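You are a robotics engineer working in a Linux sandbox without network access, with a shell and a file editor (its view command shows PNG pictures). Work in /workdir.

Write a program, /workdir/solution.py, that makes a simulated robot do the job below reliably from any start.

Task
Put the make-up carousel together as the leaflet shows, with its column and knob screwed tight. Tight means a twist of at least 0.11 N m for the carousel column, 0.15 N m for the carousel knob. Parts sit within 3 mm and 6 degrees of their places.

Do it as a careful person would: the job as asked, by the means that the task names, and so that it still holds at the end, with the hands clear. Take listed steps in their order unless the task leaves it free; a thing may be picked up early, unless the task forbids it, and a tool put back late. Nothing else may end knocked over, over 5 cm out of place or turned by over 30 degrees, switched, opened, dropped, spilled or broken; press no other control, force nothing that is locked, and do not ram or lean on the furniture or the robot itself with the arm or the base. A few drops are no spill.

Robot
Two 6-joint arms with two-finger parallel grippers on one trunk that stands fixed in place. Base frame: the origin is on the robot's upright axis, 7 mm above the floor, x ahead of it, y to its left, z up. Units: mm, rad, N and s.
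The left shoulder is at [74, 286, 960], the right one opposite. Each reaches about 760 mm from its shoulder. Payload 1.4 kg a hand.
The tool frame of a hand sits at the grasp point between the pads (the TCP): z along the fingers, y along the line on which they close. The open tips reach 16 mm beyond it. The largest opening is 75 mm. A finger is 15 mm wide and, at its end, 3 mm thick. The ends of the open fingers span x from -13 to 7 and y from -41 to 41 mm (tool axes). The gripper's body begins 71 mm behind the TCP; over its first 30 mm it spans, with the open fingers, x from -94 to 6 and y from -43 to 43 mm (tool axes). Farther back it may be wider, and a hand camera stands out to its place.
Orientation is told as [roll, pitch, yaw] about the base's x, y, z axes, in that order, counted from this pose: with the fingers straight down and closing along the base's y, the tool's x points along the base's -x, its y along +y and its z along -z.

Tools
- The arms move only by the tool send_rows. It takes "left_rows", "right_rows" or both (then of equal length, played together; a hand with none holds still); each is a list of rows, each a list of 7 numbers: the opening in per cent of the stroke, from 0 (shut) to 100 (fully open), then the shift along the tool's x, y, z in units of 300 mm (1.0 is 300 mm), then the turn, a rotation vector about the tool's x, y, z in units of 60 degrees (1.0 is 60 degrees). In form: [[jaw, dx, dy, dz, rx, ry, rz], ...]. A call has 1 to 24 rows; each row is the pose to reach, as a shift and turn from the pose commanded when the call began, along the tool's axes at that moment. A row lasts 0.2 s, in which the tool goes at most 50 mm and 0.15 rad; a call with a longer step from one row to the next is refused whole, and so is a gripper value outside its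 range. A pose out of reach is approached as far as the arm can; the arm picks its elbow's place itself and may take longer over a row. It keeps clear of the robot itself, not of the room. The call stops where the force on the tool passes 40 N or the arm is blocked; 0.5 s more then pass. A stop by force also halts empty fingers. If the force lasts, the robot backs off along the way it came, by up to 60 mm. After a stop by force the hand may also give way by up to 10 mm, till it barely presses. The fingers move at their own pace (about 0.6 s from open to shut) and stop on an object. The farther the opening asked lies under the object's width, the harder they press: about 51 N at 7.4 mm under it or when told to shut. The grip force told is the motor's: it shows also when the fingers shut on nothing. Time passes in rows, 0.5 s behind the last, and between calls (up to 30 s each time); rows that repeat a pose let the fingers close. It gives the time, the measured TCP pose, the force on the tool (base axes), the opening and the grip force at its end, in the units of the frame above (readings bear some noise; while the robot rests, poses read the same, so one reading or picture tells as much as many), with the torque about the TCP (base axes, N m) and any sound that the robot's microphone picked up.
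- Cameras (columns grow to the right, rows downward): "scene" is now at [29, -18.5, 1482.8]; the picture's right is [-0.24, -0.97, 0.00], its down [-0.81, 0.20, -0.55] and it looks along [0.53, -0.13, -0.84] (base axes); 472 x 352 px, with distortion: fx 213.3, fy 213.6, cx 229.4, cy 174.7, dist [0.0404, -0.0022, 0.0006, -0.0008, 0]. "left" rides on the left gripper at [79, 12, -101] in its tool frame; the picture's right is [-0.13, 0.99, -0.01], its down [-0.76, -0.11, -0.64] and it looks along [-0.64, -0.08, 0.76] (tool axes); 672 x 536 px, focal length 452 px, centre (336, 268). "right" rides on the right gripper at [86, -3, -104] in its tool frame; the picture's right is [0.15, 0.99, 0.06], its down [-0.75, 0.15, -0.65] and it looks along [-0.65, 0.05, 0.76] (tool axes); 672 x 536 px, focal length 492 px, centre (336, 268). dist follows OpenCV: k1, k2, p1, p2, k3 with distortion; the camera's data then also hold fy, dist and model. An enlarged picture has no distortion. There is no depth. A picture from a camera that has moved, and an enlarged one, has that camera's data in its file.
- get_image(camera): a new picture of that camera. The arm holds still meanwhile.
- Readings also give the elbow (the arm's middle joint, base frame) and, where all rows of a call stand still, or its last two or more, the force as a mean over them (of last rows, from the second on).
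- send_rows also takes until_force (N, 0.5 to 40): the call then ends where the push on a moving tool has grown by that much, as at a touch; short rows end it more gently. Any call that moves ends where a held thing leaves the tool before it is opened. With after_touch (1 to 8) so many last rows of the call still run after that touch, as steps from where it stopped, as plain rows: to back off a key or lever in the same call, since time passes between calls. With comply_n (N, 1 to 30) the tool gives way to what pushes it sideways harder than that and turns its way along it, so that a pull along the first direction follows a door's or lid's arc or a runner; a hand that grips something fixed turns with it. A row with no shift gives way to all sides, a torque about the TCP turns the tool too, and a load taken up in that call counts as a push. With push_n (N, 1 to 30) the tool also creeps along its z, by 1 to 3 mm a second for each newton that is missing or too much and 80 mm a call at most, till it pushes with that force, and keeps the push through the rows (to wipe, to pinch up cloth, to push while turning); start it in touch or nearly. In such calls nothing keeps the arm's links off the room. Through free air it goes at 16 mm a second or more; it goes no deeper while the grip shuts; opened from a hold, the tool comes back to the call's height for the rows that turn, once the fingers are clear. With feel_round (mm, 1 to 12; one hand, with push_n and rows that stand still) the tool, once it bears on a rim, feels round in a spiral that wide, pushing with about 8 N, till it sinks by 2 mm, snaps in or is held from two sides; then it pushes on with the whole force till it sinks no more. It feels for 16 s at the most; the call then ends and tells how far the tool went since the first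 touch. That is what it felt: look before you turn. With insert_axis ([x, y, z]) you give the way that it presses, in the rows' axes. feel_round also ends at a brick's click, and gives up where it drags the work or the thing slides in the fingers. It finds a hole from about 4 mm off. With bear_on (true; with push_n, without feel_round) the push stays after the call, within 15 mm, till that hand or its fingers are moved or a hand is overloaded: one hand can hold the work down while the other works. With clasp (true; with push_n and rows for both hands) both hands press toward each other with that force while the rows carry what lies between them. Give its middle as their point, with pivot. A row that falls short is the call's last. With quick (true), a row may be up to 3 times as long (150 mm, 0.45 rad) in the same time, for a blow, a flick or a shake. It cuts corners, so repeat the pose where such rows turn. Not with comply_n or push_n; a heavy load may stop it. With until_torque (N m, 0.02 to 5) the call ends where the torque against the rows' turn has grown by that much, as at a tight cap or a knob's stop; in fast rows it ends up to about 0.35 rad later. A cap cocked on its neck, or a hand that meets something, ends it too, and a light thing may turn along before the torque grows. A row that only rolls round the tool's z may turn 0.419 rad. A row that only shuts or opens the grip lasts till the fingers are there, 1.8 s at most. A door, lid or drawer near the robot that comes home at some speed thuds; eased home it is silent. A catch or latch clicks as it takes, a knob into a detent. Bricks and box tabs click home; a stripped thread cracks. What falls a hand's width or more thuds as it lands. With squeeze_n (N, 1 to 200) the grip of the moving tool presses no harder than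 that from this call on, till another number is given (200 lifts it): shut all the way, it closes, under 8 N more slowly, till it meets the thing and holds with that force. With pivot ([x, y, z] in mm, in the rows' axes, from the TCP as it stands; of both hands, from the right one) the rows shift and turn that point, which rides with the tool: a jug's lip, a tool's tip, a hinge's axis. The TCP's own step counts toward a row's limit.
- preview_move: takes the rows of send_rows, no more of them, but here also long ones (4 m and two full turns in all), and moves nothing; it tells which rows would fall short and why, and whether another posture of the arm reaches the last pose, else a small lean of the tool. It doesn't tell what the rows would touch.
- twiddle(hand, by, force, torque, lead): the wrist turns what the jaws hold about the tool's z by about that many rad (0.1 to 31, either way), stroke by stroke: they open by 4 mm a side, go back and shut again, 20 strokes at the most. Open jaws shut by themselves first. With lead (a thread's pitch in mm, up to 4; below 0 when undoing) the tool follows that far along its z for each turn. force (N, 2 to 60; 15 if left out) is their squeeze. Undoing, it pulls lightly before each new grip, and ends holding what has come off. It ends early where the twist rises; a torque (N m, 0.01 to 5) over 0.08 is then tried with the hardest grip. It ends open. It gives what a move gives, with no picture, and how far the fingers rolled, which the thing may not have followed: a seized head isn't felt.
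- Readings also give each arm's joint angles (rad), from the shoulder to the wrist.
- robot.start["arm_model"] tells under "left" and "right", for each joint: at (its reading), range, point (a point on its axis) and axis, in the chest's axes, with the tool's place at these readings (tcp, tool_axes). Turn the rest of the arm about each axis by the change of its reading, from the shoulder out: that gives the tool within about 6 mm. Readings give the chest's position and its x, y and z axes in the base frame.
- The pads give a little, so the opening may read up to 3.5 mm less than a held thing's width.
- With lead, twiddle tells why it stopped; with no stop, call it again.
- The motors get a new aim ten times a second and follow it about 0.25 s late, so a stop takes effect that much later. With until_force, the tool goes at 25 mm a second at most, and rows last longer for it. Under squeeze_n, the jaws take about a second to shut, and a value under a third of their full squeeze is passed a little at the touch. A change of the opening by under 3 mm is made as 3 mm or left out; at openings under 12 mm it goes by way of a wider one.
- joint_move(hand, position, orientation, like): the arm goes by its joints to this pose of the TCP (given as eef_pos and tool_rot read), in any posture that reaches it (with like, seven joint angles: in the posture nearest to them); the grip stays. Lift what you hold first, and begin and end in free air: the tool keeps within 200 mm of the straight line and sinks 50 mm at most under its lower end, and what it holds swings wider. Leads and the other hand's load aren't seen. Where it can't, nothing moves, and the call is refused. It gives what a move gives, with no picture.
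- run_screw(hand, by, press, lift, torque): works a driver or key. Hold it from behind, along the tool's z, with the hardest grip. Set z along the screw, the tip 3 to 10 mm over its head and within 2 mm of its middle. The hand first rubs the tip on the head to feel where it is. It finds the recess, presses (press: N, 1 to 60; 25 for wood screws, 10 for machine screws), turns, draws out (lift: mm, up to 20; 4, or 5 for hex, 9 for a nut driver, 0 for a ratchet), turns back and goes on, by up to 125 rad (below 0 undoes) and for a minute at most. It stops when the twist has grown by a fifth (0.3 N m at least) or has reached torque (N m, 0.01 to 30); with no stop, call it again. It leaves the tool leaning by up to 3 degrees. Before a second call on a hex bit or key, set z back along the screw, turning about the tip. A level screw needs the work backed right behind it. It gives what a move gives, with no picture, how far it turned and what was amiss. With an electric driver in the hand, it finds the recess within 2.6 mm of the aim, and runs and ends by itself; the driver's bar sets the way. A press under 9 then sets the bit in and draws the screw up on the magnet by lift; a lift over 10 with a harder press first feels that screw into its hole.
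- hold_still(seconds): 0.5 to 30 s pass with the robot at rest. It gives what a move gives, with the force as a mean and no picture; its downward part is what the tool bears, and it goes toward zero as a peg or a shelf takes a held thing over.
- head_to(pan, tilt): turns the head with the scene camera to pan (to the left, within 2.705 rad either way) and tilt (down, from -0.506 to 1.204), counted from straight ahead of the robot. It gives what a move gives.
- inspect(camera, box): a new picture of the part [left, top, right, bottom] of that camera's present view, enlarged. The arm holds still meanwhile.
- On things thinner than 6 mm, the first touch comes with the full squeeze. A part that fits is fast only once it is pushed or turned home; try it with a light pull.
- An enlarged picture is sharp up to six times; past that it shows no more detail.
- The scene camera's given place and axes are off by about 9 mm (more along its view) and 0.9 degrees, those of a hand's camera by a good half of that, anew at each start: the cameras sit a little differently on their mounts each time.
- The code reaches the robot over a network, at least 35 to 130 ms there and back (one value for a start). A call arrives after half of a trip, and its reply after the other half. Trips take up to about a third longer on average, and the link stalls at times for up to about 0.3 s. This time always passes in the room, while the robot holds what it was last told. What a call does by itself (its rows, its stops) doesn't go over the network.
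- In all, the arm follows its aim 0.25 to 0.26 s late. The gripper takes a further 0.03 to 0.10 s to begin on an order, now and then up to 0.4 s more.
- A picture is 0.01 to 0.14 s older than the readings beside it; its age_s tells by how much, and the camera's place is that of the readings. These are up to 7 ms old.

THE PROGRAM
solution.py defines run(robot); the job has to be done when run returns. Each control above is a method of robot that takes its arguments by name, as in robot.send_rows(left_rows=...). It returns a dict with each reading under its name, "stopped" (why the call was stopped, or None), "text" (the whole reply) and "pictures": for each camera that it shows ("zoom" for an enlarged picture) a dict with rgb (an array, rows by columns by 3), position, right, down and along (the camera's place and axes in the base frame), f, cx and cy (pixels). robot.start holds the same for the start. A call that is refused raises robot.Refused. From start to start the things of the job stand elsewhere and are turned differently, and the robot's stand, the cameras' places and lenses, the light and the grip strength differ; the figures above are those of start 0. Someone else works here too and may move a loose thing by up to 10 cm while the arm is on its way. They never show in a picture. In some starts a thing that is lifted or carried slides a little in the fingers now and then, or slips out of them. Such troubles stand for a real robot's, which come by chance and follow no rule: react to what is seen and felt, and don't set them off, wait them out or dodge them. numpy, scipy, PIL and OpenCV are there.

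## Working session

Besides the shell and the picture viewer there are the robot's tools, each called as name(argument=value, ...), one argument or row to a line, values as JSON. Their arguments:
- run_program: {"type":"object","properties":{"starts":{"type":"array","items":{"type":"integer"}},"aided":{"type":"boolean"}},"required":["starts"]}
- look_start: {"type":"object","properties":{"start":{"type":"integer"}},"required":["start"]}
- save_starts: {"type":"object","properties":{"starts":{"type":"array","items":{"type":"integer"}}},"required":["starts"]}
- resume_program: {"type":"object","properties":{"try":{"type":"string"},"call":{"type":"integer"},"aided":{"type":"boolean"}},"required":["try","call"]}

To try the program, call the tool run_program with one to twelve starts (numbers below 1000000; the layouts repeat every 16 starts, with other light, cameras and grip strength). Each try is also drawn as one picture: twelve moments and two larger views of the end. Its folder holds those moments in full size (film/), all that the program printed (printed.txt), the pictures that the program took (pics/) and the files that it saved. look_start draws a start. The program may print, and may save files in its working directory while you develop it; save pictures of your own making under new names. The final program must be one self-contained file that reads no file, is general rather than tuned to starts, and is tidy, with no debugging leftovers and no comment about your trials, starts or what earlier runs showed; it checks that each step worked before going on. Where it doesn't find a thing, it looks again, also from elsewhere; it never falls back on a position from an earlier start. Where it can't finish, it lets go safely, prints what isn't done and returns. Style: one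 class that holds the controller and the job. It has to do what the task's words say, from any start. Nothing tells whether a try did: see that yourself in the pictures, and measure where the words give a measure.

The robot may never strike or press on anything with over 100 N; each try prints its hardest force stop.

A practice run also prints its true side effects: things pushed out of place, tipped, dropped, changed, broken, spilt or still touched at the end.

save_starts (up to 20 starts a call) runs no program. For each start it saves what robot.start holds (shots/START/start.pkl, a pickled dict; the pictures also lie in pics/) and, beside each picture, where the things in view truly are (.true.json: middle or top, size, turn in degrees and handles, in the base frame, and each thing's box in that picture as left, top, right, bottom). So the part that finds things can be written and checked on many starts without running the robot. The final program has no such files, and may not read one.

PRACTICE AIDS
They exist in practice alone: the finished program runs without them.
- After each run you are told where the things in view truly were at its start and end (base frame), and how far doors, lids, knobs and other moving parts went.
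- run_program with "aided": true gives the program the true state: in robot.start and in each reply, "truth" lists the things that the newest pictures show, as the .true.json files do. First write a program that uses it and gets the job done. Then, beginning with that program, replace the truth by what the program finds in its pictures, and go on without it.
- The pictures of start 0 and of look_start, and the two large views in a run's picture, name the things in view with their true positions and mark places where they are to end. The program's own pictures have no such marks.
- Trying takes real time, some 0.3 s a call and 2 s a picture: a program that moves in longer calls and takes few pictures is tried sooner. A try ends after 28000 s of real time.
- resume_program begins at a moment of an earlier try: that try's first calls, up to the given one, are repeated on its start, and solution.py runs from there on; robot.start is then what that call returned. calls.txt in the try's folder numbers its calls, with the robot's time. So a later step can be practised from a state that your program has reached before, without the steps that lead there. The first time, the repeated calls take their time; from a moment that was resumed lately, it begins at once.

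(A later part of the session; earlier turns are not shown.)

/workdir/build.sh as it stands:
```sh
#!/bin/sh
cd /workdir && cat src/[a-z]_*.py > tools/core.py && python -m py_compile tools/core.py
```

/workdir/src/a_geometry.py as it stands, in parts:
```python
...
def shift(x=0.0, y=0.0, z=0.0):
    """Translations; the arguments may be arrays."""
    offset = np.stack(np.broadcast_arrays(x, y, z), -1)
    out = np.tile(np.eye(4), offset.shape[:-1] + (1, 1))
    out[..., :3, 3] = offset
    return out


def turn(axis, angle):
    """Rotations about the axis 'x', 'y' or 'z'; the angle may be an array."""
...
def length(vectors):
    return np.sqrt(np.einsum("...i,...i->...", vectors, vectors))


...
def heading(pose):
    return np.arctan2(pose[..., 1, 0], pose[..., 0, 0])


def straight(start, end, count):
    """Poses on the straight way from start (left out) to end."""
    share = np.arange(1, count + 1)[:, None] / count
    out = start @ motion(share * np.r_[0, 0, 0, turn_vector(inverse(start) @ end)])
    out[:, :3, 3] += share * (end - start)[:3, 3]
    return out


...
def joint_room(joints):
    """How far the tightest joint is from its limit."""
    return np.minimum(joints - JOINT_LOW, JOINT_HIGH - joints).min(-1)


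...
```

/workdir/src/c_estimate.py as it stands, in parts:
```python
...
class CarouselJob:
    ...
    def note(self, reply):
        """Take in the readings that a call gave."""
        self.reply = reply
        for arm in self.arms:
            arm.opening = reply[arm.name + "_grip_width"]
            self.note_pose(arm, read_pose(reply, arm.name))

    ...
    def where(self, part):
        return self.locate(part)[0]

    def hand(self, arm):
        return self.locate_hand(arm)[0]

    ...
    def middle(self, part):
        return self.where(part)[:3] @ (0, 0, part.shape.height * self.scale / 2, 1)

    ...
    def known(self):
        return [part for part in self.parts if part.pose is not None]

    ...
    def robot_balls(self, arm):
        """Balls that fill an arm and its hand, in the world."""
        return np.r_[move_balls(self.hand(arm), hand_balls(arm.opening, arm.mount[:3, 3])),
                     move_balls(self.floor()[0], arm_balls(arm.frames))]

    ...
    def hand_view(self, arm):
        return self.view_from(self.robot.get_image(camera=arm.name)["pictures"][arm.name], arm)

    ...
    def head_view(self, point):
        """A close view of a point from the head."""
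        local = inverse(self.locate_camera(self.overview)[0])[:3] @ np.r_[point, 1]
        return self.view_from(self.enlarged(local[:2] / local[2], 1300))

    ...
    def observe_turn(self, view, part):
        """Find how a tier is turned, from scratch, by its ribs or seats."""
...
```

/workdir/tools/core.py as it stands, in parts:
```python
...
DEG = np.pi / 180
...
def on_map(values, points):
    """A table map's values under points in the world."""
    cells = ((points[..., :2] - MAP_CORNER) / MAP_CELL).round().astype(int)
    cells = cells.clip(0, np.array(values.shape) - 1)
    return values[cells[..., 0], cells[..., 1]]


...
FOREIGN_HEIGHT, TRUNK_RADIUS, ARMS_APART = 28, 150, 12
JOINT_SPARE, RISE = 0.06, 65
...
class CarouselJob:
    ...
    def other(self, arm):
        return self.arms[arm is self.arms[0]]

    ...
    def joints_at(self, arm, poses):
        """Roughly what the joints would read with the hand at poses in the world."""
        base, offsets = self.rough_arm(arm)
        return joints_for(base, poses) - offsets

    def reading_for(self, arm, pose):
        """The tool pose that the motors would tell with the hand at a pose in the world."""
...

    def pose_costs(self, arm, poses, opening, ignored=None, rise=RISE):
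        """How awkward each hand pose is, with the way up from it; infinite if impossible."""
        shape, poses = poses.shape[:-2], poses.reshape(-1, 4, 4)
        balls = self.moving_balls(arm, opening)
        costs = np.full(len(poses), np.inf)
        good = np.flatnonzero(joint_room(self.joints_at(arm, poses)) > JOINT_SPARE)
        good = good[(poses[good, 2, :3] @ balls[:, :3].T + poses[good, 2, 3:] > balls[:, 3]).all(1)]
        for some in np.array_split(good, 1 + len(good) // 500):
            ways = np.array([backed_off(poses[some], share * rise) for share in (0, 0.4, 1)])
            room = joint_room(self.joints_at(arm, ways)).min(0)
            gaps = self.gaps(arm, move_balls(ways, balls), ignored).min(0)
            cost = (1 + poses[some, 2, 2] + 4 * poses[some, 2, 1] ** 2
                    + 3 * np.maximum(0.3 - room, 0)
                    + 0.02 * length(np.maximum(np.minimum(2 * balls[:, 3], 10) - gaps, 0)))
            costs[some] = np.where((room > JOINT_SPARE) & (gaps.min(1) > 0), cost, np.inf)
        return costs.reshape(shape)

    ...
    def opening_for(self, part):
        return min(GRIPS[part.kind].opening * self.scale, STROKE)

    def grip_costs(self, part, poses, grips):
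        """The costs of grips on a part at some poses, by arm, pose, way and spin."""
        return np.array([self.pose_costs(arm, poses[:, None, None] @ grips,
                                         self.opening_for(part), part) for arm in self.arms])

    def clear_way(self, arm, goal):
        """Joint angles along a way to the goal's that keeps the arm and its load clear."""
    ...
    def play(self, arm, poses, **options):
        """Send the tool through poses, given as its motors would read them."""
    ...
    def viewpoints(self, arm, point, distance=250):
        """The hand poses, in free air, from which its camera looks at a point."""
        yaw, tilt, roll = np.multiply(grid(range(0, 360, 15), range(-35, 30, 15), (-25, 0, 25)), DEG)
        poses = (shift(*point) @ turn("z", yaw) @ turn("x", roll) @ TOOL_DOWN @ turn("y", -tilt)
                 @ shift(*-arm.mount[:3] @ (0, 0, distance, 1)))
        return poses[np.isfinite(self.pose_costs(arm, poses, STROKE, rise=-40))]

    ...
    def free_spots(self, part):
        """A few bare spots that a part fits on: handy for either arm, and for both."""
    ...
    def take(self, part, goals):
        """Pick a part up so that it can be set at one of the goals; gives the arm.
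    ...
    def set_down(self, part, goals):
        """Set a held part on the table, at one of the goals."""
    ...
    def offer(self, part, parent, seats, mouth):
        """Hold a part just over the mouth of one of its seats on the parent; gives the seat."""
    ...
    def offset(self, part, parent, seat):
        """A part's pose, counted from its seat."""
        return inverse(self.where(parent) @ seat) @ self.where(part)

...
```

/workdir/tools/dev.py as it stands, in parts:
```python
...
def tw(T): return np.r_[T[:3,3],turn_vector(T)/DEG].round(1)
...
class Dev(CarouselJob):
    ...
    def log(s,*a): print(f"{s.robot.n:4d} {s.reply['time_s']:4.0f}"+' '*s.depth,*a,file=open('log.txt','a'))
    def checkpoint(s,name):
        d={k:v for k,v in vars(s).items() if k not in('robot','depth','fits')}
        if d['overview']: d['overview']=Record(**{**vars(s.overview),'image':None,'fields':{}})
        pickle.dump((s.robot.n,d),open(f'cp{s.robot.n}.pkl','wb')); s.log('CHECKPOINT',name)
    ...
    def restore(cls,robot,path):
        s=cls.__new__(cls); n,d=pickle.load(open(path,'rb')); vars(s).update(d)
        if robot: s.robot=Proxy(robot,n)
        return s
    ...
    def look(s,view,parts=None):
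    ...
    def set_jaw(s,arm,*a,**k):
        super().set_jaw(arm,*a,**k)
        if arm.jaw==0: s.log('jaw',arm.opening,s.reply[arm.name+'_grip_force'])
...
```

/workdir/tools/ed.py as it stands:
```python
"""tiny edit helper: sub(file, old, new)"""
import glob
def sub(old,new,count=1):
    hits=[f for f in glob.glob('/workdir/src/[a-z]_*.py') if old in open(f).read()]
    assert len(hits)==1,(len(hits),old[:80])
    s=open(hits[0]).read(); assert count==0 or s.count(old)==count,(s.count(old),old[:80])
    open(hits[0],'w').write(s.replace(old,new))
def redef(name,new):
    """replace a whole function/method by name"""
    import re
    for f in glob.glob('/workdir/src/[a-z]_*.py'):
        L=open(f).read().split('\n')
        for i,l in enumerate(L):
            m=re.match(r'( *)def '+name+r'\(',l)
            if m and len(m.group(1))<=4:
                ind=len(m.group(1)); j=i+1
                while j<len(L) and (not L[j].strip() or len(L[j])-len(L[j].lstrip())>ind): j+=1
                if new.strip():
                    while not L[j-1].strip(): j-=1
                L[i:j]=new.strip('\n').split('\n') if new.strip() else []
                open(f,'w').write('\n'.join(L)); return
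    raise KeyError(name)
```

View /workdir/tmp/maps.png

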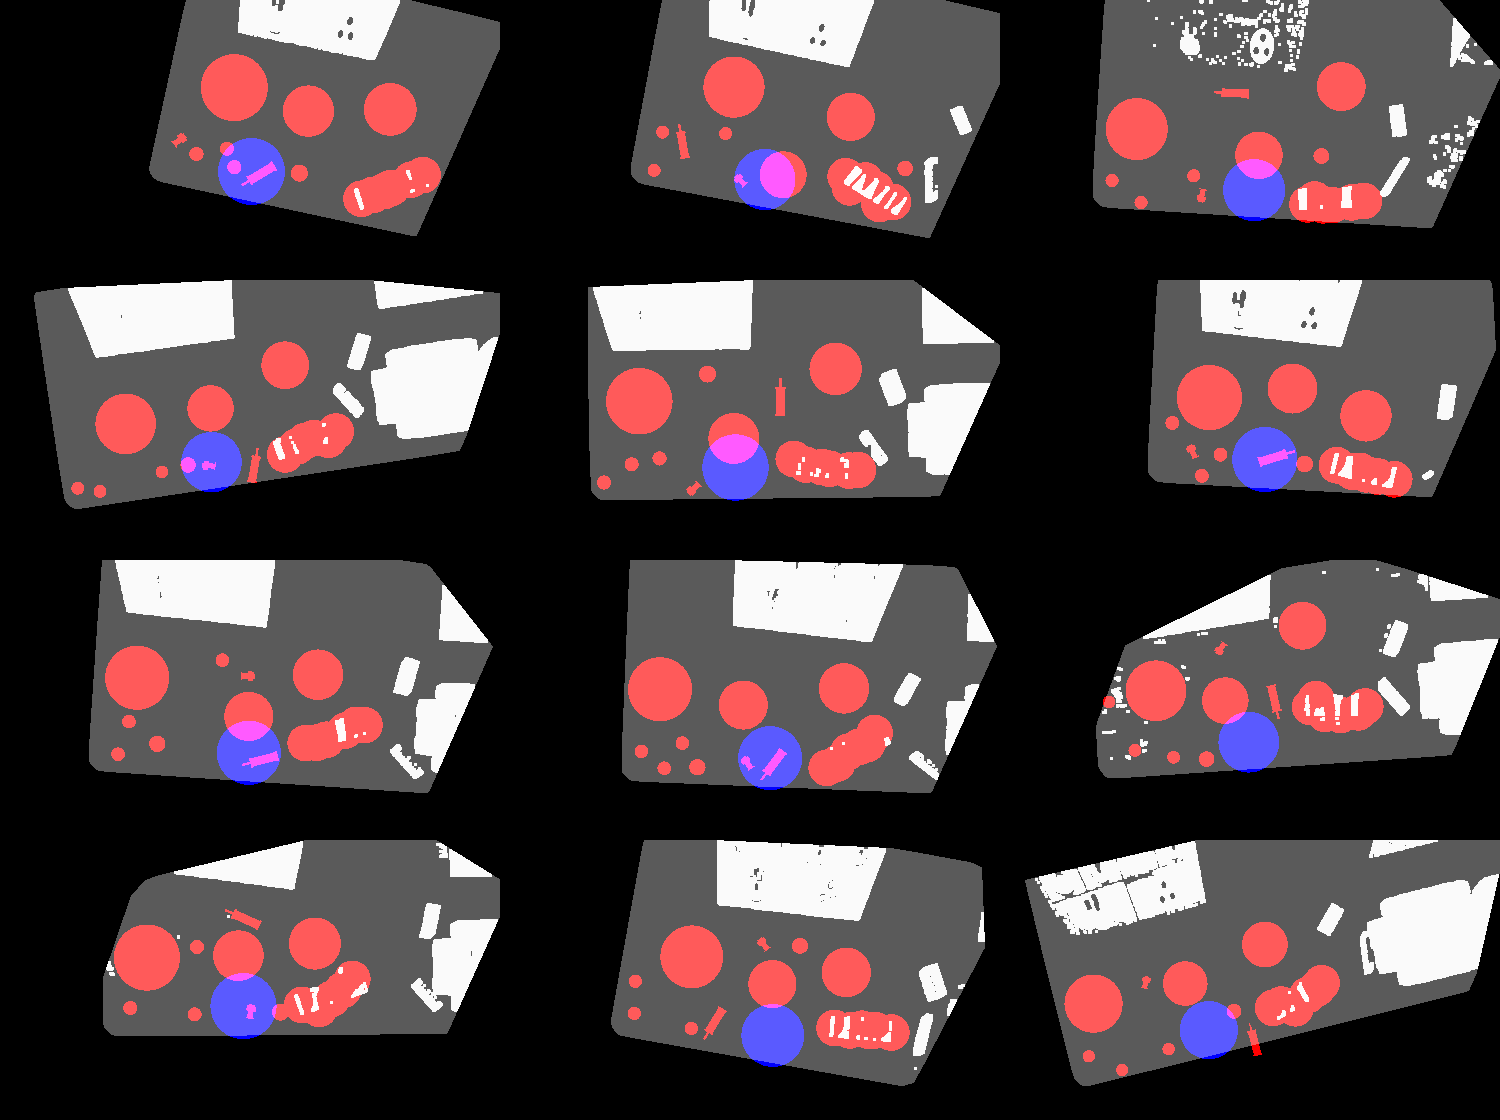

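run_program(
  starts=[3,6,9],
  aided=true,
)

```text
start 3: the program ran to its end; ended at 177 s after 119 calls; force stops 0; side effects: none; picture: runs/011_start3/film.png
truly, at the start (base frame, mm): carousel foot middle [509.0, -73.0, 769.0], turned 44.0 degrees; ball ring middle [504.0, -256.0, 751.0], turned -180.0 degrees; lower carousel tier middle [590.0, 285.0, 769.0], turned -83.0 degrees; carousel divider middle [364.0, -214.0, 778.0], turned 0.0 degrees; carousel divider middle [378.0, -235.0, 778.0], turned -179.0 degrees; carousel divider middle [360.0, -260.0, 778.0], turned -177.0 degrees; carousel divider middle [361.0, -286.0, 778.0], turned -5.0 degrees; carousel divider middle [368.0, -344.0, 778.0], turned -177.0 degrees; carousel divider middle [372.0, -379.0, 778.0], turned 172.0 degrees; upper carousel tier middle [708.0, -316.0, 755.0], turned -25.0 degrees; brush cup middle [374.0, 274.0, 775.0], turned 3.0 degrees; brush cup middle [450.0, 119.0, 775.0], turned 42.0 degrees; brush cup middle [439.0, 359.0, 775.0], turned -117.0 degrees; carousel column middle [693.0, 6.0, 760.0], turned 86.0 degrees; carousel knob middle [392.0, 96.0, 759.0], turned -12.0 degrees; divider holder middle [379.0, -284.0, 756.0], turned -89.0 degrees
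truly, at the end (base frame, mm): carousel foot middle [408.0, -55.0, 769.0], turned 44.0 degrees; ball ring middle [408.0, -55.0, 765.0], turned 0.0 degrees; lower carousel tier middle [579.0, 77.0, 769.0], turned 180.0 degrees; carousel divider middle [364.0, -214.0, 778.0], turned 0.0 degrees; carousel divider middle [378.0, -235.0, 778.0], turned -179.0 degrees; carousel divider middle [360.0, -260.0, 778.0], turned -177.0 degrees; carousel divider middle [361.0, -286.0, 778.0], turned -5.0 degrees; carousel divider middle [368.0, -344.0, 778.0], turned -177.0 degrees; carousel divider middle [372.0, -379.0, 778.0], turned 172.0 degrees; upper carousel tier middle [708.0, -316.0, 755.0], turned -25.0 degrees; brush cup middle [374.0, 274.0, 775.0], turned 3.0 degrees; brush cup middle [450.0, 119.0, 775.0], turned 42.0 degrees; carousel column middle [693.0, 6.0, 760.0], turned 86.0 degrees; carousel knob middle [392.0, 96.0, 759.0], turned -12.0 degrees; carousel leaflet middle [864.0, 12.0, 878.0], turned -97.0 degrees; pink gift box right front ear middle [370.0, -637.0, 747.0], turned to -0.0 degrees (shut 90.0, open 0.0)
truly, parts that move: pink gift box right front ear turns from 90 (shut) to 0 (open) degrees: -0 at the start, -0 to -0 on the way, -0 at the end

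start 6: the program ran to its end; ended at 116 s after 66 calls; force stops 0; side effects: none; picture: runs/011_start6/film.png
truly, at the start (base frame, mm): carousel foot middle [530.0, -2.0, 757.0], turned -29.0 degrees; ball ring middle [728.0, 77.0, 737.0], turned 0.0 degrees; lower carousel tier middle [646.0, 286.0, 757.0], turned -75.0 degrees; carousel divider middle [468.0, -185.0, 767.0], turned 177.0 degrees; carousel divider middle [449.0, -221.0, 767.0], turned -178.0 degrees; carousel divider middle [441.0, -270.0, 767.0], turned 175.0 degrees; carousel divider middle [436.0, -293.0, 767.0], turned 178.0 degrees; carousel divider middle [430.0, -353.0, 767.0], turned 175.0 degrees; carousel divider middle [431.0, -380.0, 767.0], turned -5.0 degrees; upper carousel tier middle [741.0, -314.0, 742.0], turned 118.0 degrees; brush cup middle [452.0, 310.0, 763.0], turned 91.0 degrees; brush cup middle [470.0, 225.0, 763.0], turned 162.0 degrees; brush cup middle [397.0, 395.0, 763.0], turned 123.0 degrees; carousel column middle [653.0, -144.0, 747.0], turned -1.0 degrees; carousel knob middle [378.0, 122.0, 746.0], turned -45.0 degrees; pink gift box right front ear middle [439.0, -617.0, 732.0], turned to -0.0 degrees (shut 90.0, open 0.0)
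truly, at the end (base frame, mm): carousel foot middle [433.0, -11.0, 757.0], turned -29.0 degrees; ball ring middle [728.0, 77.0, 737.0], turned 0.0 degrees; lower carousel tier middle [646.0, 286.0, 757.0], turned -75.0 degrees; carousel divider middle [468.0, -185.0, 767.0], turned 177.0 degrees; carousel divider middle [449.0, -221.0, 767.0], turned -178.0 degrees; carousel divider middle [441.0, -270.0, 767.0], turned 175.0 degrees; carousel divider middle [436.0, -293.0, 767.0], turned 178.0 degrees; carousel divider middle [430.0, -353.0, 767.0], turned 175.0 degrees; carousel divider middle [431.0, -380.0, 767.0], turned -5.0 degrees; upper carousel tier middle [741.0, -314.0, 742.0], turned 118.0 degrees; brush cup middle [470.0, 225.0, 763.0], turned 162.0 degrees; carousel column middle [653.0, -144.0, 747.0], turned -1.0 degrees; carousel knob middle [378.0, 122.0, 746.0], turned -45.0 degrees; divider holder middle [439.0, -289.0, 743.0], turned -95.0 degrees; pink gift box right front ear middle [439.0, -617.0, 732.0], turned to -0.0 degrees (shut 90.0, open 0.0); pink gift box right side middle [440.0, -724.0, 732.0], turned to 0.0 degrees (shut 90.0, open 0.0)
truly, parts that move: pink gift box right front ear turns from 90 (shut) to 0 (open) degrees: -0 at the start, -0 to -0 on the way, -0 at the end; pink gift box right side turns from 90 (shut) to 0 (open) degrees: 0 at the start, 0 to 0 on the way, 0 at the end

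start 9: the program ran to its end; ended at 258 s after 186 calls; force stops 0; side effects: none; picture: runs/011_start9/film.png
truly, at the start (base frame, mm): carousel foot middle [554.0, -35.0, 761.0], turned -35.0 degrees; ball ring middle [368.0, 106.0, 742.0], turned 3.0 degrees; lower carousel tier middle [605.0, 216.0, 761.0], turned -175.0 degrees; carousel divider middle [361.0, -284.0, 770.0], turned -144.0 degrees; carousel divider middle [373.0, -315.0, 770.0], turned -151.0 degrees; carousel divider middle [409.0, -350.0, 770.0], turned 23.0 degrees; carousel divider middle [423.0, -382.0, 770.0], turned -157.0 degrees; carousel divider middle [430.0, -406.0, 770.0], turned -151.0 degrees; carousel divider middle [465.0, -430.0, 770.0], turned -172.0 degrees; upper carousel tier middle [600.0, -339.0, 747.0], turned -133.0 degrees; brush cup middle [366.0, 206.0, 767.0], turned 61.0 degrees; brush cup middle [441.0, 151.0, 767.0], turned -61.0 degrees; brush cup middle [417.0, 275.0, 767.0], turned -47.0 degrees; carousel column middle [371.0, -120.0, 752.0], turned 143.0 degrees; carousel knob middle [379.0, -45.0, 751.0], turned -145.0 degrees; divider holder middle [416.0, -366.0, 748.0], turned -67.0 degrees
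truly, at the end (base frame, mm): lower carousel tier middle [387.0, -114.0, 787.0], turned 104.0 degrees; carousel divider middle [361.0, -284.0, 770.0], turned -144.0 degrees; carousel divider middle [373.0, -315.0, 770.0], turned -151.0 degrees; carousel divider middle [409.0, -350.0, 770.0], turned 23.0 degrees; carousel divider middle [423.0, -382.0, 770.0], turned -157.0 degrees; carousel divider middle [430.0, -406.0, 770.0], turned -151.0 degrees; carousel divider middle [465.0, -430.0, 770.0], turned -172.0 degrees; upper carousel tier middle [600.0, -339.0, 747.0], turned -133.0 degrees; brush cup middle [366.0, 206.0, 767.0], turned 61.0 degrees; brush cup middle [441.0, 151.0, 767.0], turned -61.0 degrees; brush cup middle [417.0, 275.0, 767.0], turned -47.0 degrees; carousel column middle [542.0, -199.0, 752.0], turned -172.0 degrees; carousel knob middle [357.0, 30.0, 751.0], turned -56.0 degrees; boxed mascara middle [358.0, -578.0, 747.0], turned 52.0 degrees; bamboo tray middle [374.0, 670.0, 754.0], turned -48.0 degrees; pink gift box right front ear middle [358.0, -719.0, 738.0], turned to -0.0 degrees (shut 90.0, open 0.0)
truly, parts that move: pink gift box right front ear turns from 90 (shut) to 0 (open) degrees: -0 at the start, -0 to -0 on the way, -0 at the end
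```

```bash
cd /workdir && cat runs/011_start3/log.txt | cut -c1-190; tail -12 runs/011_start6/log.txt; tail -32 runs/011_start9/log.txt
```

```text
   1    1 survey
   9    7 []
   9    7 calibrate left
  11   14  look l 6.6  foo61(2.2,0d) rin64(1.9,0d) low60(2.4,0d) kno58(2.2,1d) cup81(2.7,0d) cup54(3.3,0d)
  14   20  look l 1.5  low66(6.2,0d) kno48(3.6,0d) cup56(3.6,0d) cup61(3.9,0d) cup70(5.1,0d)
  17   28  look l 3.6  foo54(5.9,0d) rin46(7.8,0d) low46(3.7,0d) col57(8.3,2d) upp46(9.5,0d) cup65(2.0,0d) cup66(3.6,0d) cup54(2.1,0d)
  20   35  look l 1.2  low54(1.8,0d) kno61 cup64 cup58(1.9,0d)
  22   39  look l 1.1  foo69(2.0,0d) low46(1.6,0d) kno59(1.9,0d) cup53(1.7,0d) cup55(1.9,0d) cup69(3.5,0d)
  24   42  look l 2.3  low49(1.9,0d) kno72(1.7,0d) cup56(1.9,0d) cup59(1.8,0d) cup58(2.5,0d)
  25   46 calibrate right
  27   50  look r 9.8  foo66(2.0,0d) rin76(2.4,0d) low66(1.5,0d) kno78(1.7,0d) cup66(1.9,0d)
  29   54  look r 5.7  foo60 low68 div70 div69(1.8,1d) col64 kno73 cup80 cup67
  32   61  look r 0.6  foo76(1.3,0d) low72(1.4,0d) kno61 cup89 cup75
  35   70  look r 4.3  upp74(1.4,0d)
  38   77  look r 3.5  foo71 rin90 low63 div68 div63(2.3,1d) upp77 kno65 cup69 cup62
  40   80  look r 2.5  foo74 low70 kno71 cup72 cup81 cup65
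  42   88 survey
  49   90 CHECKPOINT cal
  49   90 place_foot
  49   90  take foot #1
  49   90   pick foot #9 #2
  49   90    reach_for right foot [-0.8  1.3 39.1]
  51   94     look r 2.6  foo76(1.2,0d) div68(1.7,1d) div64 col72
  57  100     settled 5 [ 0.2 -0.3 -1. ] 0.2d lag [-1.  2.  1.] room 0.42
  58  100     look r 0.5  foo75
  60  102     settled 1 [-0.5  0.3 -0.6] 0.4d lag [-2. -0. -4.] room 0.53
  61  103    jaw 15.2 29.0
  63  105    look r 1.0  foo*68 rin80 div55
  63  105  set_down foot #1
  63  105   bring_over foot #1 65
  65  107   look r 0.6  foo*69 div70 div65(1.3,0d) div78(1.4,0d) div45(2.6,1d) div71 div66(2.6,2d)
  67  110   settled 1 [-2.7  0.3 -1.4] 0.2d lag [ 5.  8. 12.] room 0.45
  68  112   let_go foot [409.8 -54.4   0. ] [2,2,0.10,0.00,0.00,0.03]
  73  116    look r 0.2  foo73 div66
  73  116 [410 -56   0]
  73  116 lay_on ring foot #1 34
  73  116  offer ring foot #1 34
  73  116   take ring #1
  73  116    pick ring #7 #2
  73  116     reach_for right ring [ 1.1 -1.1 19.3]
  75  119      look r 1.2  rin65 upp67
  76  121      settled 0 [ 0.5 -1.1  0. ] 0.4d lag [-2. -1. -3.] room 0.63
  77  121      look r 0.7  rin61
  79  123      settled 1 [ 0.2 -1.6  0.1] 0.3d lag [-2.  0. -3.] room 0.70
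  80  125     jaw 44.8 10.9
  82  127     look r 0.0  rin*67
  82  127   bring_over ring #1 62.97
  85  134   look r 0.7  foo74 rin*63 kno65 cup67 cup68
  86  134   look H  rin*?0 foo57
  88  136   settled 1 [-0.3  0.5 -0.5] 0.5d lag [ 0. -0. -1.] room 0.46
  89  136   look r 0.5  foo74 rin*68 kno63 cup66 cup71
  90  136   look H  rin*?0 foo56
  92  138   settled 1 [-0.2 -0.2 -0.7] 0.2d lag [1. 1. 0.] room 0.46
  93  141  let_go ring [409.9 -54.8  13.6] [2,2,3,0.04,0.04,0.04] foot
  98  146   look r 0.1  foo71 rin74 kno58 cup68
  98  146 offset [-0.6 -0.3 -0.3  0.2 -0.2 -0. ]
  98  146 lay_on lower tier foot #4 23
  98  146  offer lower tier foot #4 23
  98  146   take lower tier #4
  98  146    pick lower tier #8 #2
 100  153     reach_for left lower tier [-0.  -6.3 25.4]
 102  157      look l 0.5  low62
 105  160      settled 2 [ 1.4 -0.1  0. ] 0.3d lag [-1. -1. -3.] room 0.48
 106  160      look l 0.4  low62
 107  161      settled 0 [0.7 0.3 2.5] 0.5d lag [-2. -1. -5.] room 0.54
 108  163     jaw 52.2 30.8
 110  165     look l 0.1  low*56
 110  165    set_down lower tier #1
 110  165     bring_over lower tier #1 65
 112  169     look l 1.2  low*58 upp46
 113  171     settled 0 [-0.4  1.9 -0.2] 0.2d lag [ 4. -5.  6.] room 0.78
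 114  173     let_go lower tier [579.9  79.6   0. ] [2,2,0.10,0.00,0.00,0.03]
 119  177      look l 0.5  low63 col51 upp51
 119  177    RAISE RuntimeError('no grip brings the lower tier to its place')
 119  177 Traceback (most recent call last):
  File "solution.py", line 11, in run
    s=j.lay_on(j.lower,j.foot,shift(z=25)@spins(24)[:4],23); j.log('offset',tw(j.offset(j.lower,j.foot,s))); j.lower.fitted=True
  File "/workdir/tools/dev.py", line 60, in f
    try: return g(s,*a,**k)
                ~^^^^^^^^^^
  File "/workdir/tools/core.py", line 1570, in lay_on
    seat = self.offer(part, parent, seats, mouth)
  File "/workdir/tools/dev.py", line 60, in f
    try: return g(s,*a,**k)
                ~^^^^^^^^^^
  File "/workdir/tools/core.py", line 1555, in offer
    self.take(part, goals)
    ~~~~~~~~~^^^^^^^^^^^^^
  File "/workdir/tools/dev.py", line 60, in f
    try: return g(s,*a,**k)
                ~^^^^^^^^^^
  File "/workdir/tools/core.py", line 1443, in take
    raise RuntimeError(f"no grip brings the {part.kind} to its place")
RuntimeError: no grip brings the lower tier to its place

    try: return g(s,*a,**k)
                ~^^^^^^^^^^
  File "/workdir/tools/core.py", line 1555, in offer
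    self.take(part, goals)
    ~~~~~~~~~^^^^^^^^^^^^^
  File "/workdir/tools/dev.py", line 60, in f
    try: return g(s,*a,**k)
                ~^^^^^^^^^^
  File "/workdir/tools/core.py", line 1430, in take
    raise RuntimeError(f"the {part.kind} is out of reach")
RuntimeError: the ring is out of reach

 124  198   look l 0.4  foo81 rin*51 kno69
 125  198   look H  rin*?0
 126  199   settled 0 [ 0.2 -0.1 -1.7] 0.4d lag [-1. -1.  0.] room 0.29
 127  199   look l 0.4  foo76 rin*54
 128  199   look H  rin*?0
 139  208   settled 10 [-1.1  0.3 -1.2] 0.3d lag [ 2. -2.  6.] room 0.29
 140  211  let_go ring [ 393.8 -113.5   14.4] [2,2,3,0.04,0.04,0.04] foot
 145  216   look l 0.8  foo70 rin80 kno67
 145  216 offset [ 0.2 -0.7  0.1 -0.6  0.   0. ]
 145  216 lay_on lower tier foot #4 23
 145  216  offer lower tier foot #4 23
 145  216   take lower tier #4
 145  216    pick lower tier #8 #2
 145  216     reach_for left lower tier [-4.2  2.4 27.3]
 147  221      look l 1.1  low68
 154  228      settled 6 [1.5 0.6 0.1] 0.5d lag [-1.  0. -2.] room 0.47
 155  228      look l 0.4  low65
 157  230      settled 1 [0.5 0.5 0.5] 0.6d lag [-3. -0. -7.] room 0.53
 158  232     jaw 55.4 29.9
 160  234     look l 0.0  low*60
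 160  234   bring_over lower tier #4 53.58
 162  237   look l 0.0  low*63
 163  237   look H  low*69
 164  238   settled 0 [1.2 1.2 0.5] 0.3d lag [-0. -5.  4.] room 0.45
 165  238   look l 0.0  low*64
 166  238   look H  low*71
 171  243   settled 4 [-0.8 -0.3 -0.7] 0.4d lag [ 2. -5. 10.] room 0.48
 172  246  let_go lower tier [ 393.8 -113.5   25.7] [2,2,3,0.04,0.04,0.04] foot
 177  251   look l 0.5  low69 div64 div55
 177  251 offset [ 0.1 -0.5  0.3 -0.1  0.  -0.2]
 177  251 survey
 186  258 CHECKPOINT lower
```

```bash
cd /workdir && cat tools/mont.py | head -20; python tools/mont.py tmp/m.png 3 0.62 runs/011_start3/o00{17,22,58,89}.jpg runs/011_start9/o0{165,166}.jpg
```

```text
import sys
from PIL import Image, ImageDraw
def mont(out, files, cols=2, scale=1.0):
    ims=[Image.open(f).convert('RGB') for f in files]
    ims=[i.resize((int(i.width*scale),int(i.height*scale)),Image.LANCZOS) for i in ims]
    w=max(i.width for i in ims);h=max(i.height for i in ims)
    rows=(len(ims)+cols-1)//cols
    M=Image.new('RGB',(w*cols,h*rows))
    d=ImageDraw.Draw(M)
    for k,i in enumerate(ims):
        M.paste(i,((k%cols)*w,(k//cols)*h))
        d.text(((k%cols)*w+3,(k//cols)*h+3),'/'.join(files[k].split('/')[-3::2]),fill=(0,255,0))
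    M.save(out)
if __name__=='__main__':
    mont(sys.argv[1],sys.argv[4:],int(sys.argv[2]),float(sys.argv[3]))
```

View /workdir/tmp/m.png

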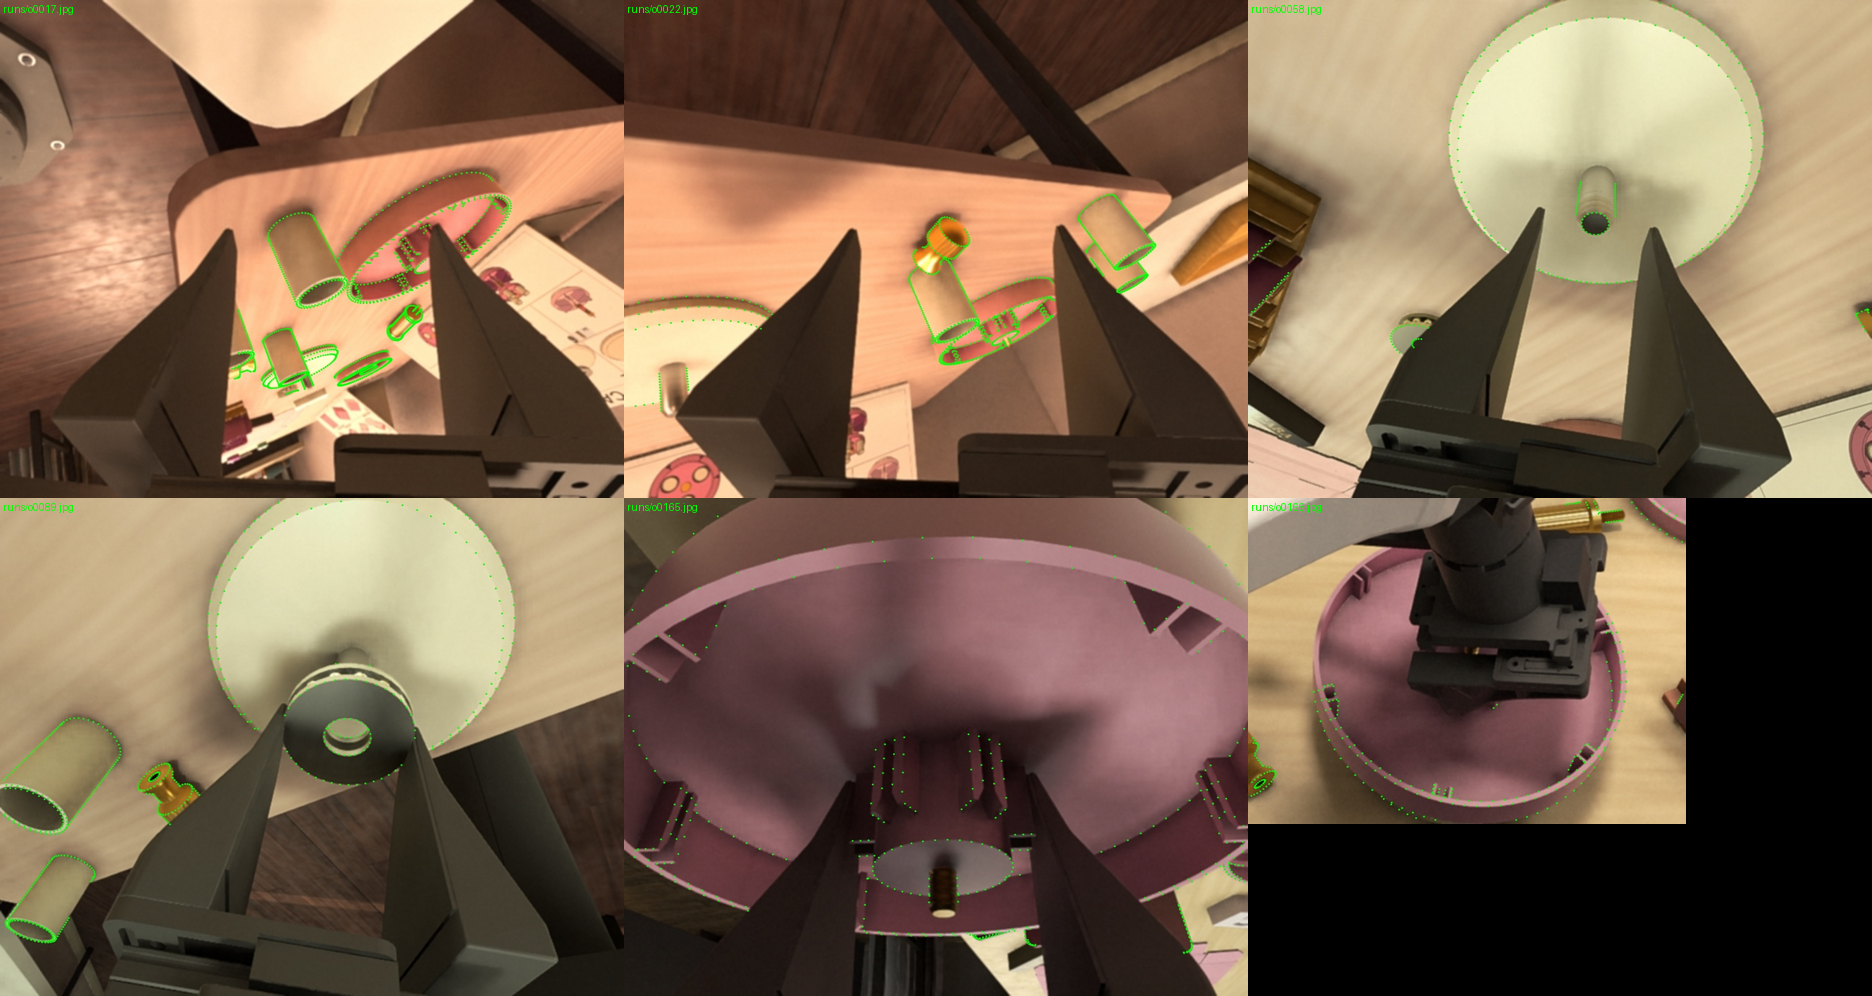

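```bash
cd /workdir && cat > tmp/e.py <<'E'
import sys; sys.path.insert(0,'tools')
from ed import *
redef('gaps','''
    def gaps(self, arm, balls, ignored=()):
        """How far each of an arm's balls is from all else, up to some centimetres."""
        points, radii = balls[..., :3].reshape(-1, 3), balls[..., 3].ravel()
        foreign = np.hypot(on_map(self.free_room, points),
                           np.maximum(points[:, 2] - FOREIGN_HEIGHT, 0))
        distance = np.min([points[:, 2], foreign, length(points[:, :2]) - TRUNK_RADIUS], 0)
        for part in self.known():
            if part.arm is not arm and part not in ignored:
                reach = np.hypot(part.shape.radius, part.shape.height / 2) + 45
                near = length(points - self.middle(part)) < reach + radii
                distance[near] = np.minimum(distance[near], self.distance(part, points[near]))
        if self.other(arm) not in ignored:
            others = self.robot_balls(self.other(arm))
            others = np.r_[others[:56:7], others[others[:, 3] > 8]]
            low, high = others[:, :3].min(0) - 130, others[:, :3].max(0) + 130
            near = ((points > low) & (points < high)).all(1)
            apart = (cdist(points[near], others[:, :3]) - others[:, 3]).min(1) - ARMS_APART
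            distance[near] = np.minimum(distance[near], apart)
        return (distance - radii).reshape(balls.shape[:-1])
''')
sub("poses, opening, ignored=None, rise=RISE)","poses, opening, ignored=(), rise=RISE)")
redef('grip_costs','''
    def grip_costs(self, part, poses, grips):
        """The costs of grips on a part at some poses, by arm, pose, way and spin."""
        return np.array([self.pose_costs(arm, poses[:, None, None] @ grips, self.opening_for(part),
                                         (part, self.other(arm))) for arm in self.arms])
''')
sub("range(-35, 30, 15), (-25, 0, 25)), DEG)","range(-45, 20, 15), (-25, 0, 25)), DEG)")
E
python tmp/e.py; ./build.sh; cat > solution.py <<'E'
import sys; sys.path.insert(0,'/workdir/tools')
from dev import *
def run(robot):
    j=Dev.restore(robot,'/workdir/runs/011_start9/cp186.pkl')
    try:
        p=j.column; goals=shift(*j.free_spots(p).T)
        j.take(p,goals); j.set_down(p,goals)
        s=j.offer(p,j.lower,shift(z=[36]),12); a=p.arm
        def st(tag):
            r=j.reply; j.log(tag,tw(j.offset(p,j.lower,s)),'lower yaw %.0f'%(heading(j.where(j.lower))/DEG),a.joints,r[a.name+'_force'],r[a.name+'_wrist_torque'],a.opening,[l for l in r['text'].split('\n') if 'sound' in l or 'hear' in l])
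        j.checkpoint('offer'); st('over')
        for z in (12,9,6,3,0):
            j.play(a,straight(a.aim,shift(z=-3.5)@a.aim,2)); st(z)
        j.look(j.hand_view(a)); st('pic')
        c=j.where(j.lower)[:3,3]; H=j.hand(a); lag=(a.aim-a.read)[:3,3]
        for ang in (15,30,45,60,75,90):
            P=shift(*c)@turn('z',-ang*DEG)@shift(*-c)@H
            if joint_room(j.joints_at(a,P))<.03: break
            j.play(a,straight(a.aim,shift(z=lag[2])@j.reading_for(a,P),3)); st('cw%d'%ang)
            v=j.hand_view(a); j.observe_turn(v,j.lower); j.look(v); st('pic')
        j.play(a,[a.aim]); j.checkpoint('turned')
        j.set_jaw(a,45); st('open'); j.robot.get_image(camera=a.name); j.head_view(c)
    except Exception: j.log(traceback.format_exc())
E
```

```text
(no output)
```

resume_program(
  try="011_start9",
  call=186,
  aided=true,
)

```text
start 9: the program ran to its end; ended at 321 s after 52 calls; force stops 0; side effects: none; picture: runs/012_start9/film.png
truly, at the start (base frame, mm): carousel foot middle [554.0, -35.0, 761.0], turned -35.0 degrees; ball ring middle [368.0, 106.0, 742.0], turned 3.0 degrees; lower carousel tier middle [605.0, 216.0, 761.0], turned -175.0 degrees; carousel divider middle [361.0, -284.0, 770.0], turned -144.0 degrees; carousel divider middle [373.0, -315.0, 770.0], turned -151.0 degrees; carousel divider middle [409.0, -350.0, 770.0], turned 23.0 degrees; carousel divider middle [423.0, -382.0, 770.0], turned -157.0 degrees; carousel divider middle [430.0, -406.0, 770.0], turned -151.0 degrees; carousel divider middle [465.0, -430.0, 770.0], turned -172.0 degrees; upper carousel tier middle [600.0, -339.0, 747.0], turned -133.0 degrees; brush cup middle [366.0, 206.0, 767.0], turned 61.0 degrees; brush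 cup middle [441.0, 151.0, 767.0], turned -61.0 degrees; brush cup middle [417.0, 275.0, 767.0], turned -47.0 degrees; carousel column middle [371.0, -120.0, 752.0], turned 143.0 degrees; carousel knob middle [379.0, -45.0, 751.0], turned -145.0 degrees; divider holder middle [416.0, -366.0, 748.0], turned -67.0 degrees
truly, at the end (base frame, mm): carousel foot middle [388.0, -114.0, 761.0], turned -36.0 degrees; ball ring middle [387.0, -114.0, 756.0], turned -88.0 degrees; lower carousel tier middle [388.0, -114.0, 787.0], turned 102.0 degrees; carousel divider middle [361.0, -284.0, 770.0], turned -144.0 degrees; carousel divider middle [373.0, -315.0, 770.0], turned -151.0 degrees; carousel divider middle [409.0, -350.0, 770.0], turned 23.0 degrees; carousel divider middle [423.0, -382.0, 770.0], turned -157.0 degrees; carousel divider middle [430.0, -406.0, 770.0], turned -151.0 degrees; carousel divider middle [465.0, -430.0, 770.0], turned -172.0 degrees; upper carousel tier middle [600.0, -339.0, 747.0], turned -133.0 degrees; brush cup middle [366.0, 206.0, 767.0], turned 61.0 degrees; brush cup middle [441.0, 151.0, 767.0], turned -61.0 degrees; brush cup middle [417.0, 275.0, 767.0], turned -47.0 degrees; carousel column middle [388.0, -114.0, 859.0], turned 149.0 degrees; carousel knob middle [357.0, 30.0, 751.0], turned -56.0 degrees; divider holder middle [416.0, -366.0, 748.0], turned -67.0 degrees
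```

```bash
cd /workdir && ls runs | tail -2; tail -3 runs/011_start9/calls.txt | cut -c1-200; cat runs/012*/log.txt | cut -c1-190
```

```text
011_start9
012_start9
184 257.4 s inspect
185 257.5 s inspect
186 258.5 s send_rows
 186  258 take column #3
 186  258  pick column #74 #2
 186  258   reach_for right column [-7.8  0.  87.5]
 188  264    look r 0.8  foo!40 low54 col48 cup59 cup61 cup62
 190  266    settled 1 [-0.9  0.3 -2.4] 0.3d lag [-1.  2. -2.] room 0.37
 191  266    look r 0.5  low52 col57 cup60 cup59 cup60
 192  268    settled 0 [1.1 0.6 1.8] 0.3d lag [-2.  1. -4.] room 0.38
 193  270   jaw 29.2 22.2
 195  272   look r 0.4  foo!36 low55 col*53(1.5,1d) cup62 cup59 cup54
 195  272 set_down column #3
 195  272  bring_over column #3 65
 198  279  look r 0.6  low68 col*66 kno63
 200  282  settled 1 [ 0.9 -0.5  1. ] 0.6d lag [-2. -1.  3.] room 0.31
 201  283  let_go column [ 539.3 -209.2    0. ] [2,2,0.10,0.00,0.00,0.03]
 206  288   look r 0.5  low70 col61 kno58
 206  288 offer column lower tier #1 12
 206  288  take column #1
 206  288   pick column #74 #2
 206  288    reach_for right column [-1.4  0.8 91.9]
 208  294     look r 0.5  low68 col56 upp65
 210  297     settled 1 [ 0.9 -0.6 -1.5] 0.3d lag [-1.  2. -1.] room 0.45
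 211  297     look r 0.3  col63 upp70
 213  299     settled 1 [-0.6  0.9 -1.4] 0.3d lag [-1.  0. -2.] room 0.57
 214  301    jaw 29.4 23.3
 216  303    look r 0.4  low68 col*62(1.5,1d) upp67
 216  303  bring_over column #1 42.30
 218  307  look r 1.2  low68 div64 div63 div60 div51 div55 col*64 upp58
 219  307  look H  col*70 low74
 220  308  settled 0 [-1.1  0.8  0.7] 0.7d lag [ 1. -0.  3.] room 0.41
 221  308  look r 0.2  low70 div63 div58 div55 div51 div54 col*62 upp57
 222  308  look H  col*73 low74
 226  312  settled 3 [-0.3 -0.6 -1.1] 0.4d lag [-0.  1.  3.] room 0.46
 226  312 CHECKPOINT offer
 226  312 over [ 0.4 -0.1 14.7  0.4 -0.2 -0. ] lower yaw -75 [0.48 0.39 1.39 1.31 0.16 1.53] [1.3, 1.6, -0.8] [0.0, -0.05, -0.04] 29.4 []
 227  313 12 [ 0.3 -0.5 13.   0.3 -0.3 -0. ] lower yaw -75 [0.49 0.39 1.39 1.31 0.16 1.53] [-1.2, 1.0, 0.2] [-0.03, 0.04, 0.01] 29.4 []
 228  314 9 [ 0.4 -0.2 10.   0.5 -0.3 -0. ] lower yaw -75 [0.48 0.39 1.41 1.29 0.16 1.53] [0.3, 1.3, -0.2] [0.0, 0.01, -0.04] 29.4 []
 229  315 6 [ 0.6 -0.   7.1  0.5 -0.3 -0. ] lower yaw -75 [0.48 0.4  1.41 1.28 0.16 1.53] [0.4, 0.0, 0.3] [-0.02, 0.0, -0.02] 29.4 []
 230  316 3 [ 0.7 -0.2  5.   0.5 -0.3  0. ] lower yaw -75 [0.48 0.4  1.42 1.27 0.16 1.53] [-0.1, -0.9, 1.1] [-0.07, 0.07, -0.02] 29.4 []
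 231  317 0 [ 1.  -0.1  4.9  0.6 -0.3  0. ] lower yaw -75 [0.48 0.4  1.42 1.27 0.16 1.53] [4.3, 2.9, 5.4] [-0.21, 0.16, -0.09] 29.4 []
 232  317 look r 0.3  low66 div62 div57 div57 div52 div54 col*63 upp57
 232  317 pic [ 0.5 -0.3  4.9  0.4 -0.1  0. ] lower yaw -75 [0.48 0.4  1.42 1.27 0.16 1.53] [4.3, 2.9, 5.4] [-0.21, 0.16, -0.09] 29.4 []
 233  318 cw15 [  1.6   0.2   4.6   0.9  -0.1 -14.9] lower yaw -75 [0.48 0.39 1.43 1.3  0.16 1.79] [-3.3, -0.7, 1.2] [-0.08, 0.07, 0.1] 29.4 []
 234  318 look r 0.4  low65 div54 div50 col*63 upp52
 234  318 pic [  0.2  -0.2   5.    0.5   0.  -12.3] lower yaw -78 [0.48 0.39 1.43 1.31 0.16 1.79] [-3.3, -0.7, 1.2] [-0.08, 0.07, 0.1] 29.4 []
 235  320 CHECKPOINT turned
 236  320 open [  0.3  -1.    3.4   0.5  -0.1 -12.6] lower yaw -78 [0.48 0.39 1.44 1.3  0.16 1.79] [0.0, 0.8, 1.3] [-0.01, 0.02, 0.05] 45.3 []
```

```bash
cd /workdir && tail -5 runs/012_start9/calls.txt; cat > solution.py <<'E'
import sys; sys.path.insert(0,'/workdir/tools')
from dev import *
def run(robot):
    j=Dev.restore(robot,'/workdir/runs/012_start9/cp235.pkl')
    try:
        p=j.column; a=p.arm; s=shift(z=36*j.scale)
        def st(tag):
            T={t['name']:t for t in j.robot.get_image(camera='scene')['truth']}
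            r=j.reply; j.log(tag,(j.hand(a)-H)[:3,3],a.joints[5].round(2),r[a.name+'_force'],r[a.name+'_wrist_torque'],a.opening,[(T[n]['centre'],T[n]['yaw']) for n in ('carousel column','lower carousel tier') if n in T],[l for l in r['text'].split('\n') if not l.startswith(('left','right','time','chest','head'))])
        c=j.where(j.lower)[:3,3]; H=j.hand(a)
        P=lambda ang,z: shift(z=z)@j.reading_for(a,shift(*c)@turn('z',-ang*DEG)@shift(*-c)@H)
        for k in range(5):
            j.set_jaw(a,45); j.play(a,[P(x,-k) for x in np.arange(0,-201,-8)]); st('back')
            j.set_jaw(a,0,15)
            for b in (-200,-100):
                j.play(a,[P(x,-k-(6 if k%2 else 3)) for x in np.linspace(b,b+100,14)]); st('cw')
        j.set_jaw(a,45); j.play(a,[P(x,-3) for x in np.arange(0,-101,-8)]); j.checkpoint('x')
        j.note(j.robot.twiddle(hand=a.name,by=6,lead=1.25,torque=.13)); st('tw'); j.log(j.reply['text'])
    except Exception: j.log(traceback.format_exc())
E
```

```text
234 318.4 s get_image
235 319.6 s send_rows
236 320.5 s send_rows
237 320.6 s get_image
238 320.7 s inspect
```

resume_program(
  try="012_start9",
  call=235,
  aided=true,
)

```text
start 9: the program ran to its end; ended at 467 s after 49 calls; force stops 0; side effects: none; picture: runs/013_start9/film.png
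truly, at the start (base frame, mm): carousel foot middle [554.0, -35.0, 761.0], turned -35.0 degrees; ball ring middle [368.0, 106.0, 742.0], turned 3.0 degrees; lower carousel tier middle [605.0, 216.0, 761.0], turned -175.0 degrees; carousel divider middle [361.0, -284.0, 770.0], turned -144.0 degrees; carousel divider middle [373.0, -315.0, 770.0], turned -151.0 degrees; carousel divider middle [409.0, -350.0, 770.0], turned 23.0 degrees; carousel divider middle [423.0, -382.0, 770.0], turned -157.0 degrees; carousel divider middle [430.0, -406.0, 770.0], turned -151.0 degrees; carousel divider middle [465.0, -430.0, 770.0], turned -172.0 degrees; upper carousel tier middle [600.0, -339.0, 747.0], turned -133.0 degrees; brush cup middle [366.0, 206.0, 767.0], turned 61.0 degrees; brush cup middle [441.0, 151.0, 767.0], turned -61.0 degrees; brush cup middle [417.0, 275.0, 767.0], turned -47.0 degrees; carousel column middle [371.0, -120.0, 752.0], turned 143.0 degrees; carousel knob middle [379.0, -45.0, 751.0], turned -145.0 degrees; divider holder middle [416.0, -366.0, 748.0], turned -67.0 degrees
truly, at the end (base frame, mm): lower carousel tier middle [389.0, -114.0, 787.0], turned -23.0 degrees; carousel divider middle [361.0, -284.0, 770.0], turned -144.0 degrees; carousel divider middle [373.0, -315.0, 770.0], turned -151.0 degrees; carousel divider middle [409.0, -350.0, 770.0], turned 23.0 degrees; carousel divider middle [423.0, -382.0, 770.0], turned -157.0 degrees; carousel divider middle [430.0, -406.0, 770.0], turned -151.0 degrees; carousel divider middle [465.0, -430.0, 770.0], turned -172.0 degrees; upper carousel tier middle [600.0, -339.0, 747.0], turned -133.0 degrees; brush cup middle [366.0, 206.0, 767.0], turned 61.0 degrees; brush cup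 middle [441.0, 151.0, 767.0], turned -61.0 degrees; brush cup middle [417.0, 275.0, 767.0], turned -47.0 degrees; carousel column middle [389.0, -114.0, 856.0], turned 146.0 degrees; carousel knob middle [357.0, 30.0, 751.0], turned -56.0 degrees; divider holder middle [416.0, -366.0, 748.0], turned -67.0 degrees; bamboo tray middle [374.0, 670.0, 754.0], turned -48.0 degrees; hair towel middle [161.0, 937.0, 769.0], its own corners [[42.0, 976.0, 739.0], [175.0, 947.0, 739.0], [215.0, 844.0, 740.0], [122.0, 1033.0, 740.0]], 18% lying open
truly, parts that move: pink gift box right front ear turns from 90 (shut) to 0 (open) degrees: -0 at the start, -0 to -0 on the way, -0 at the end
```

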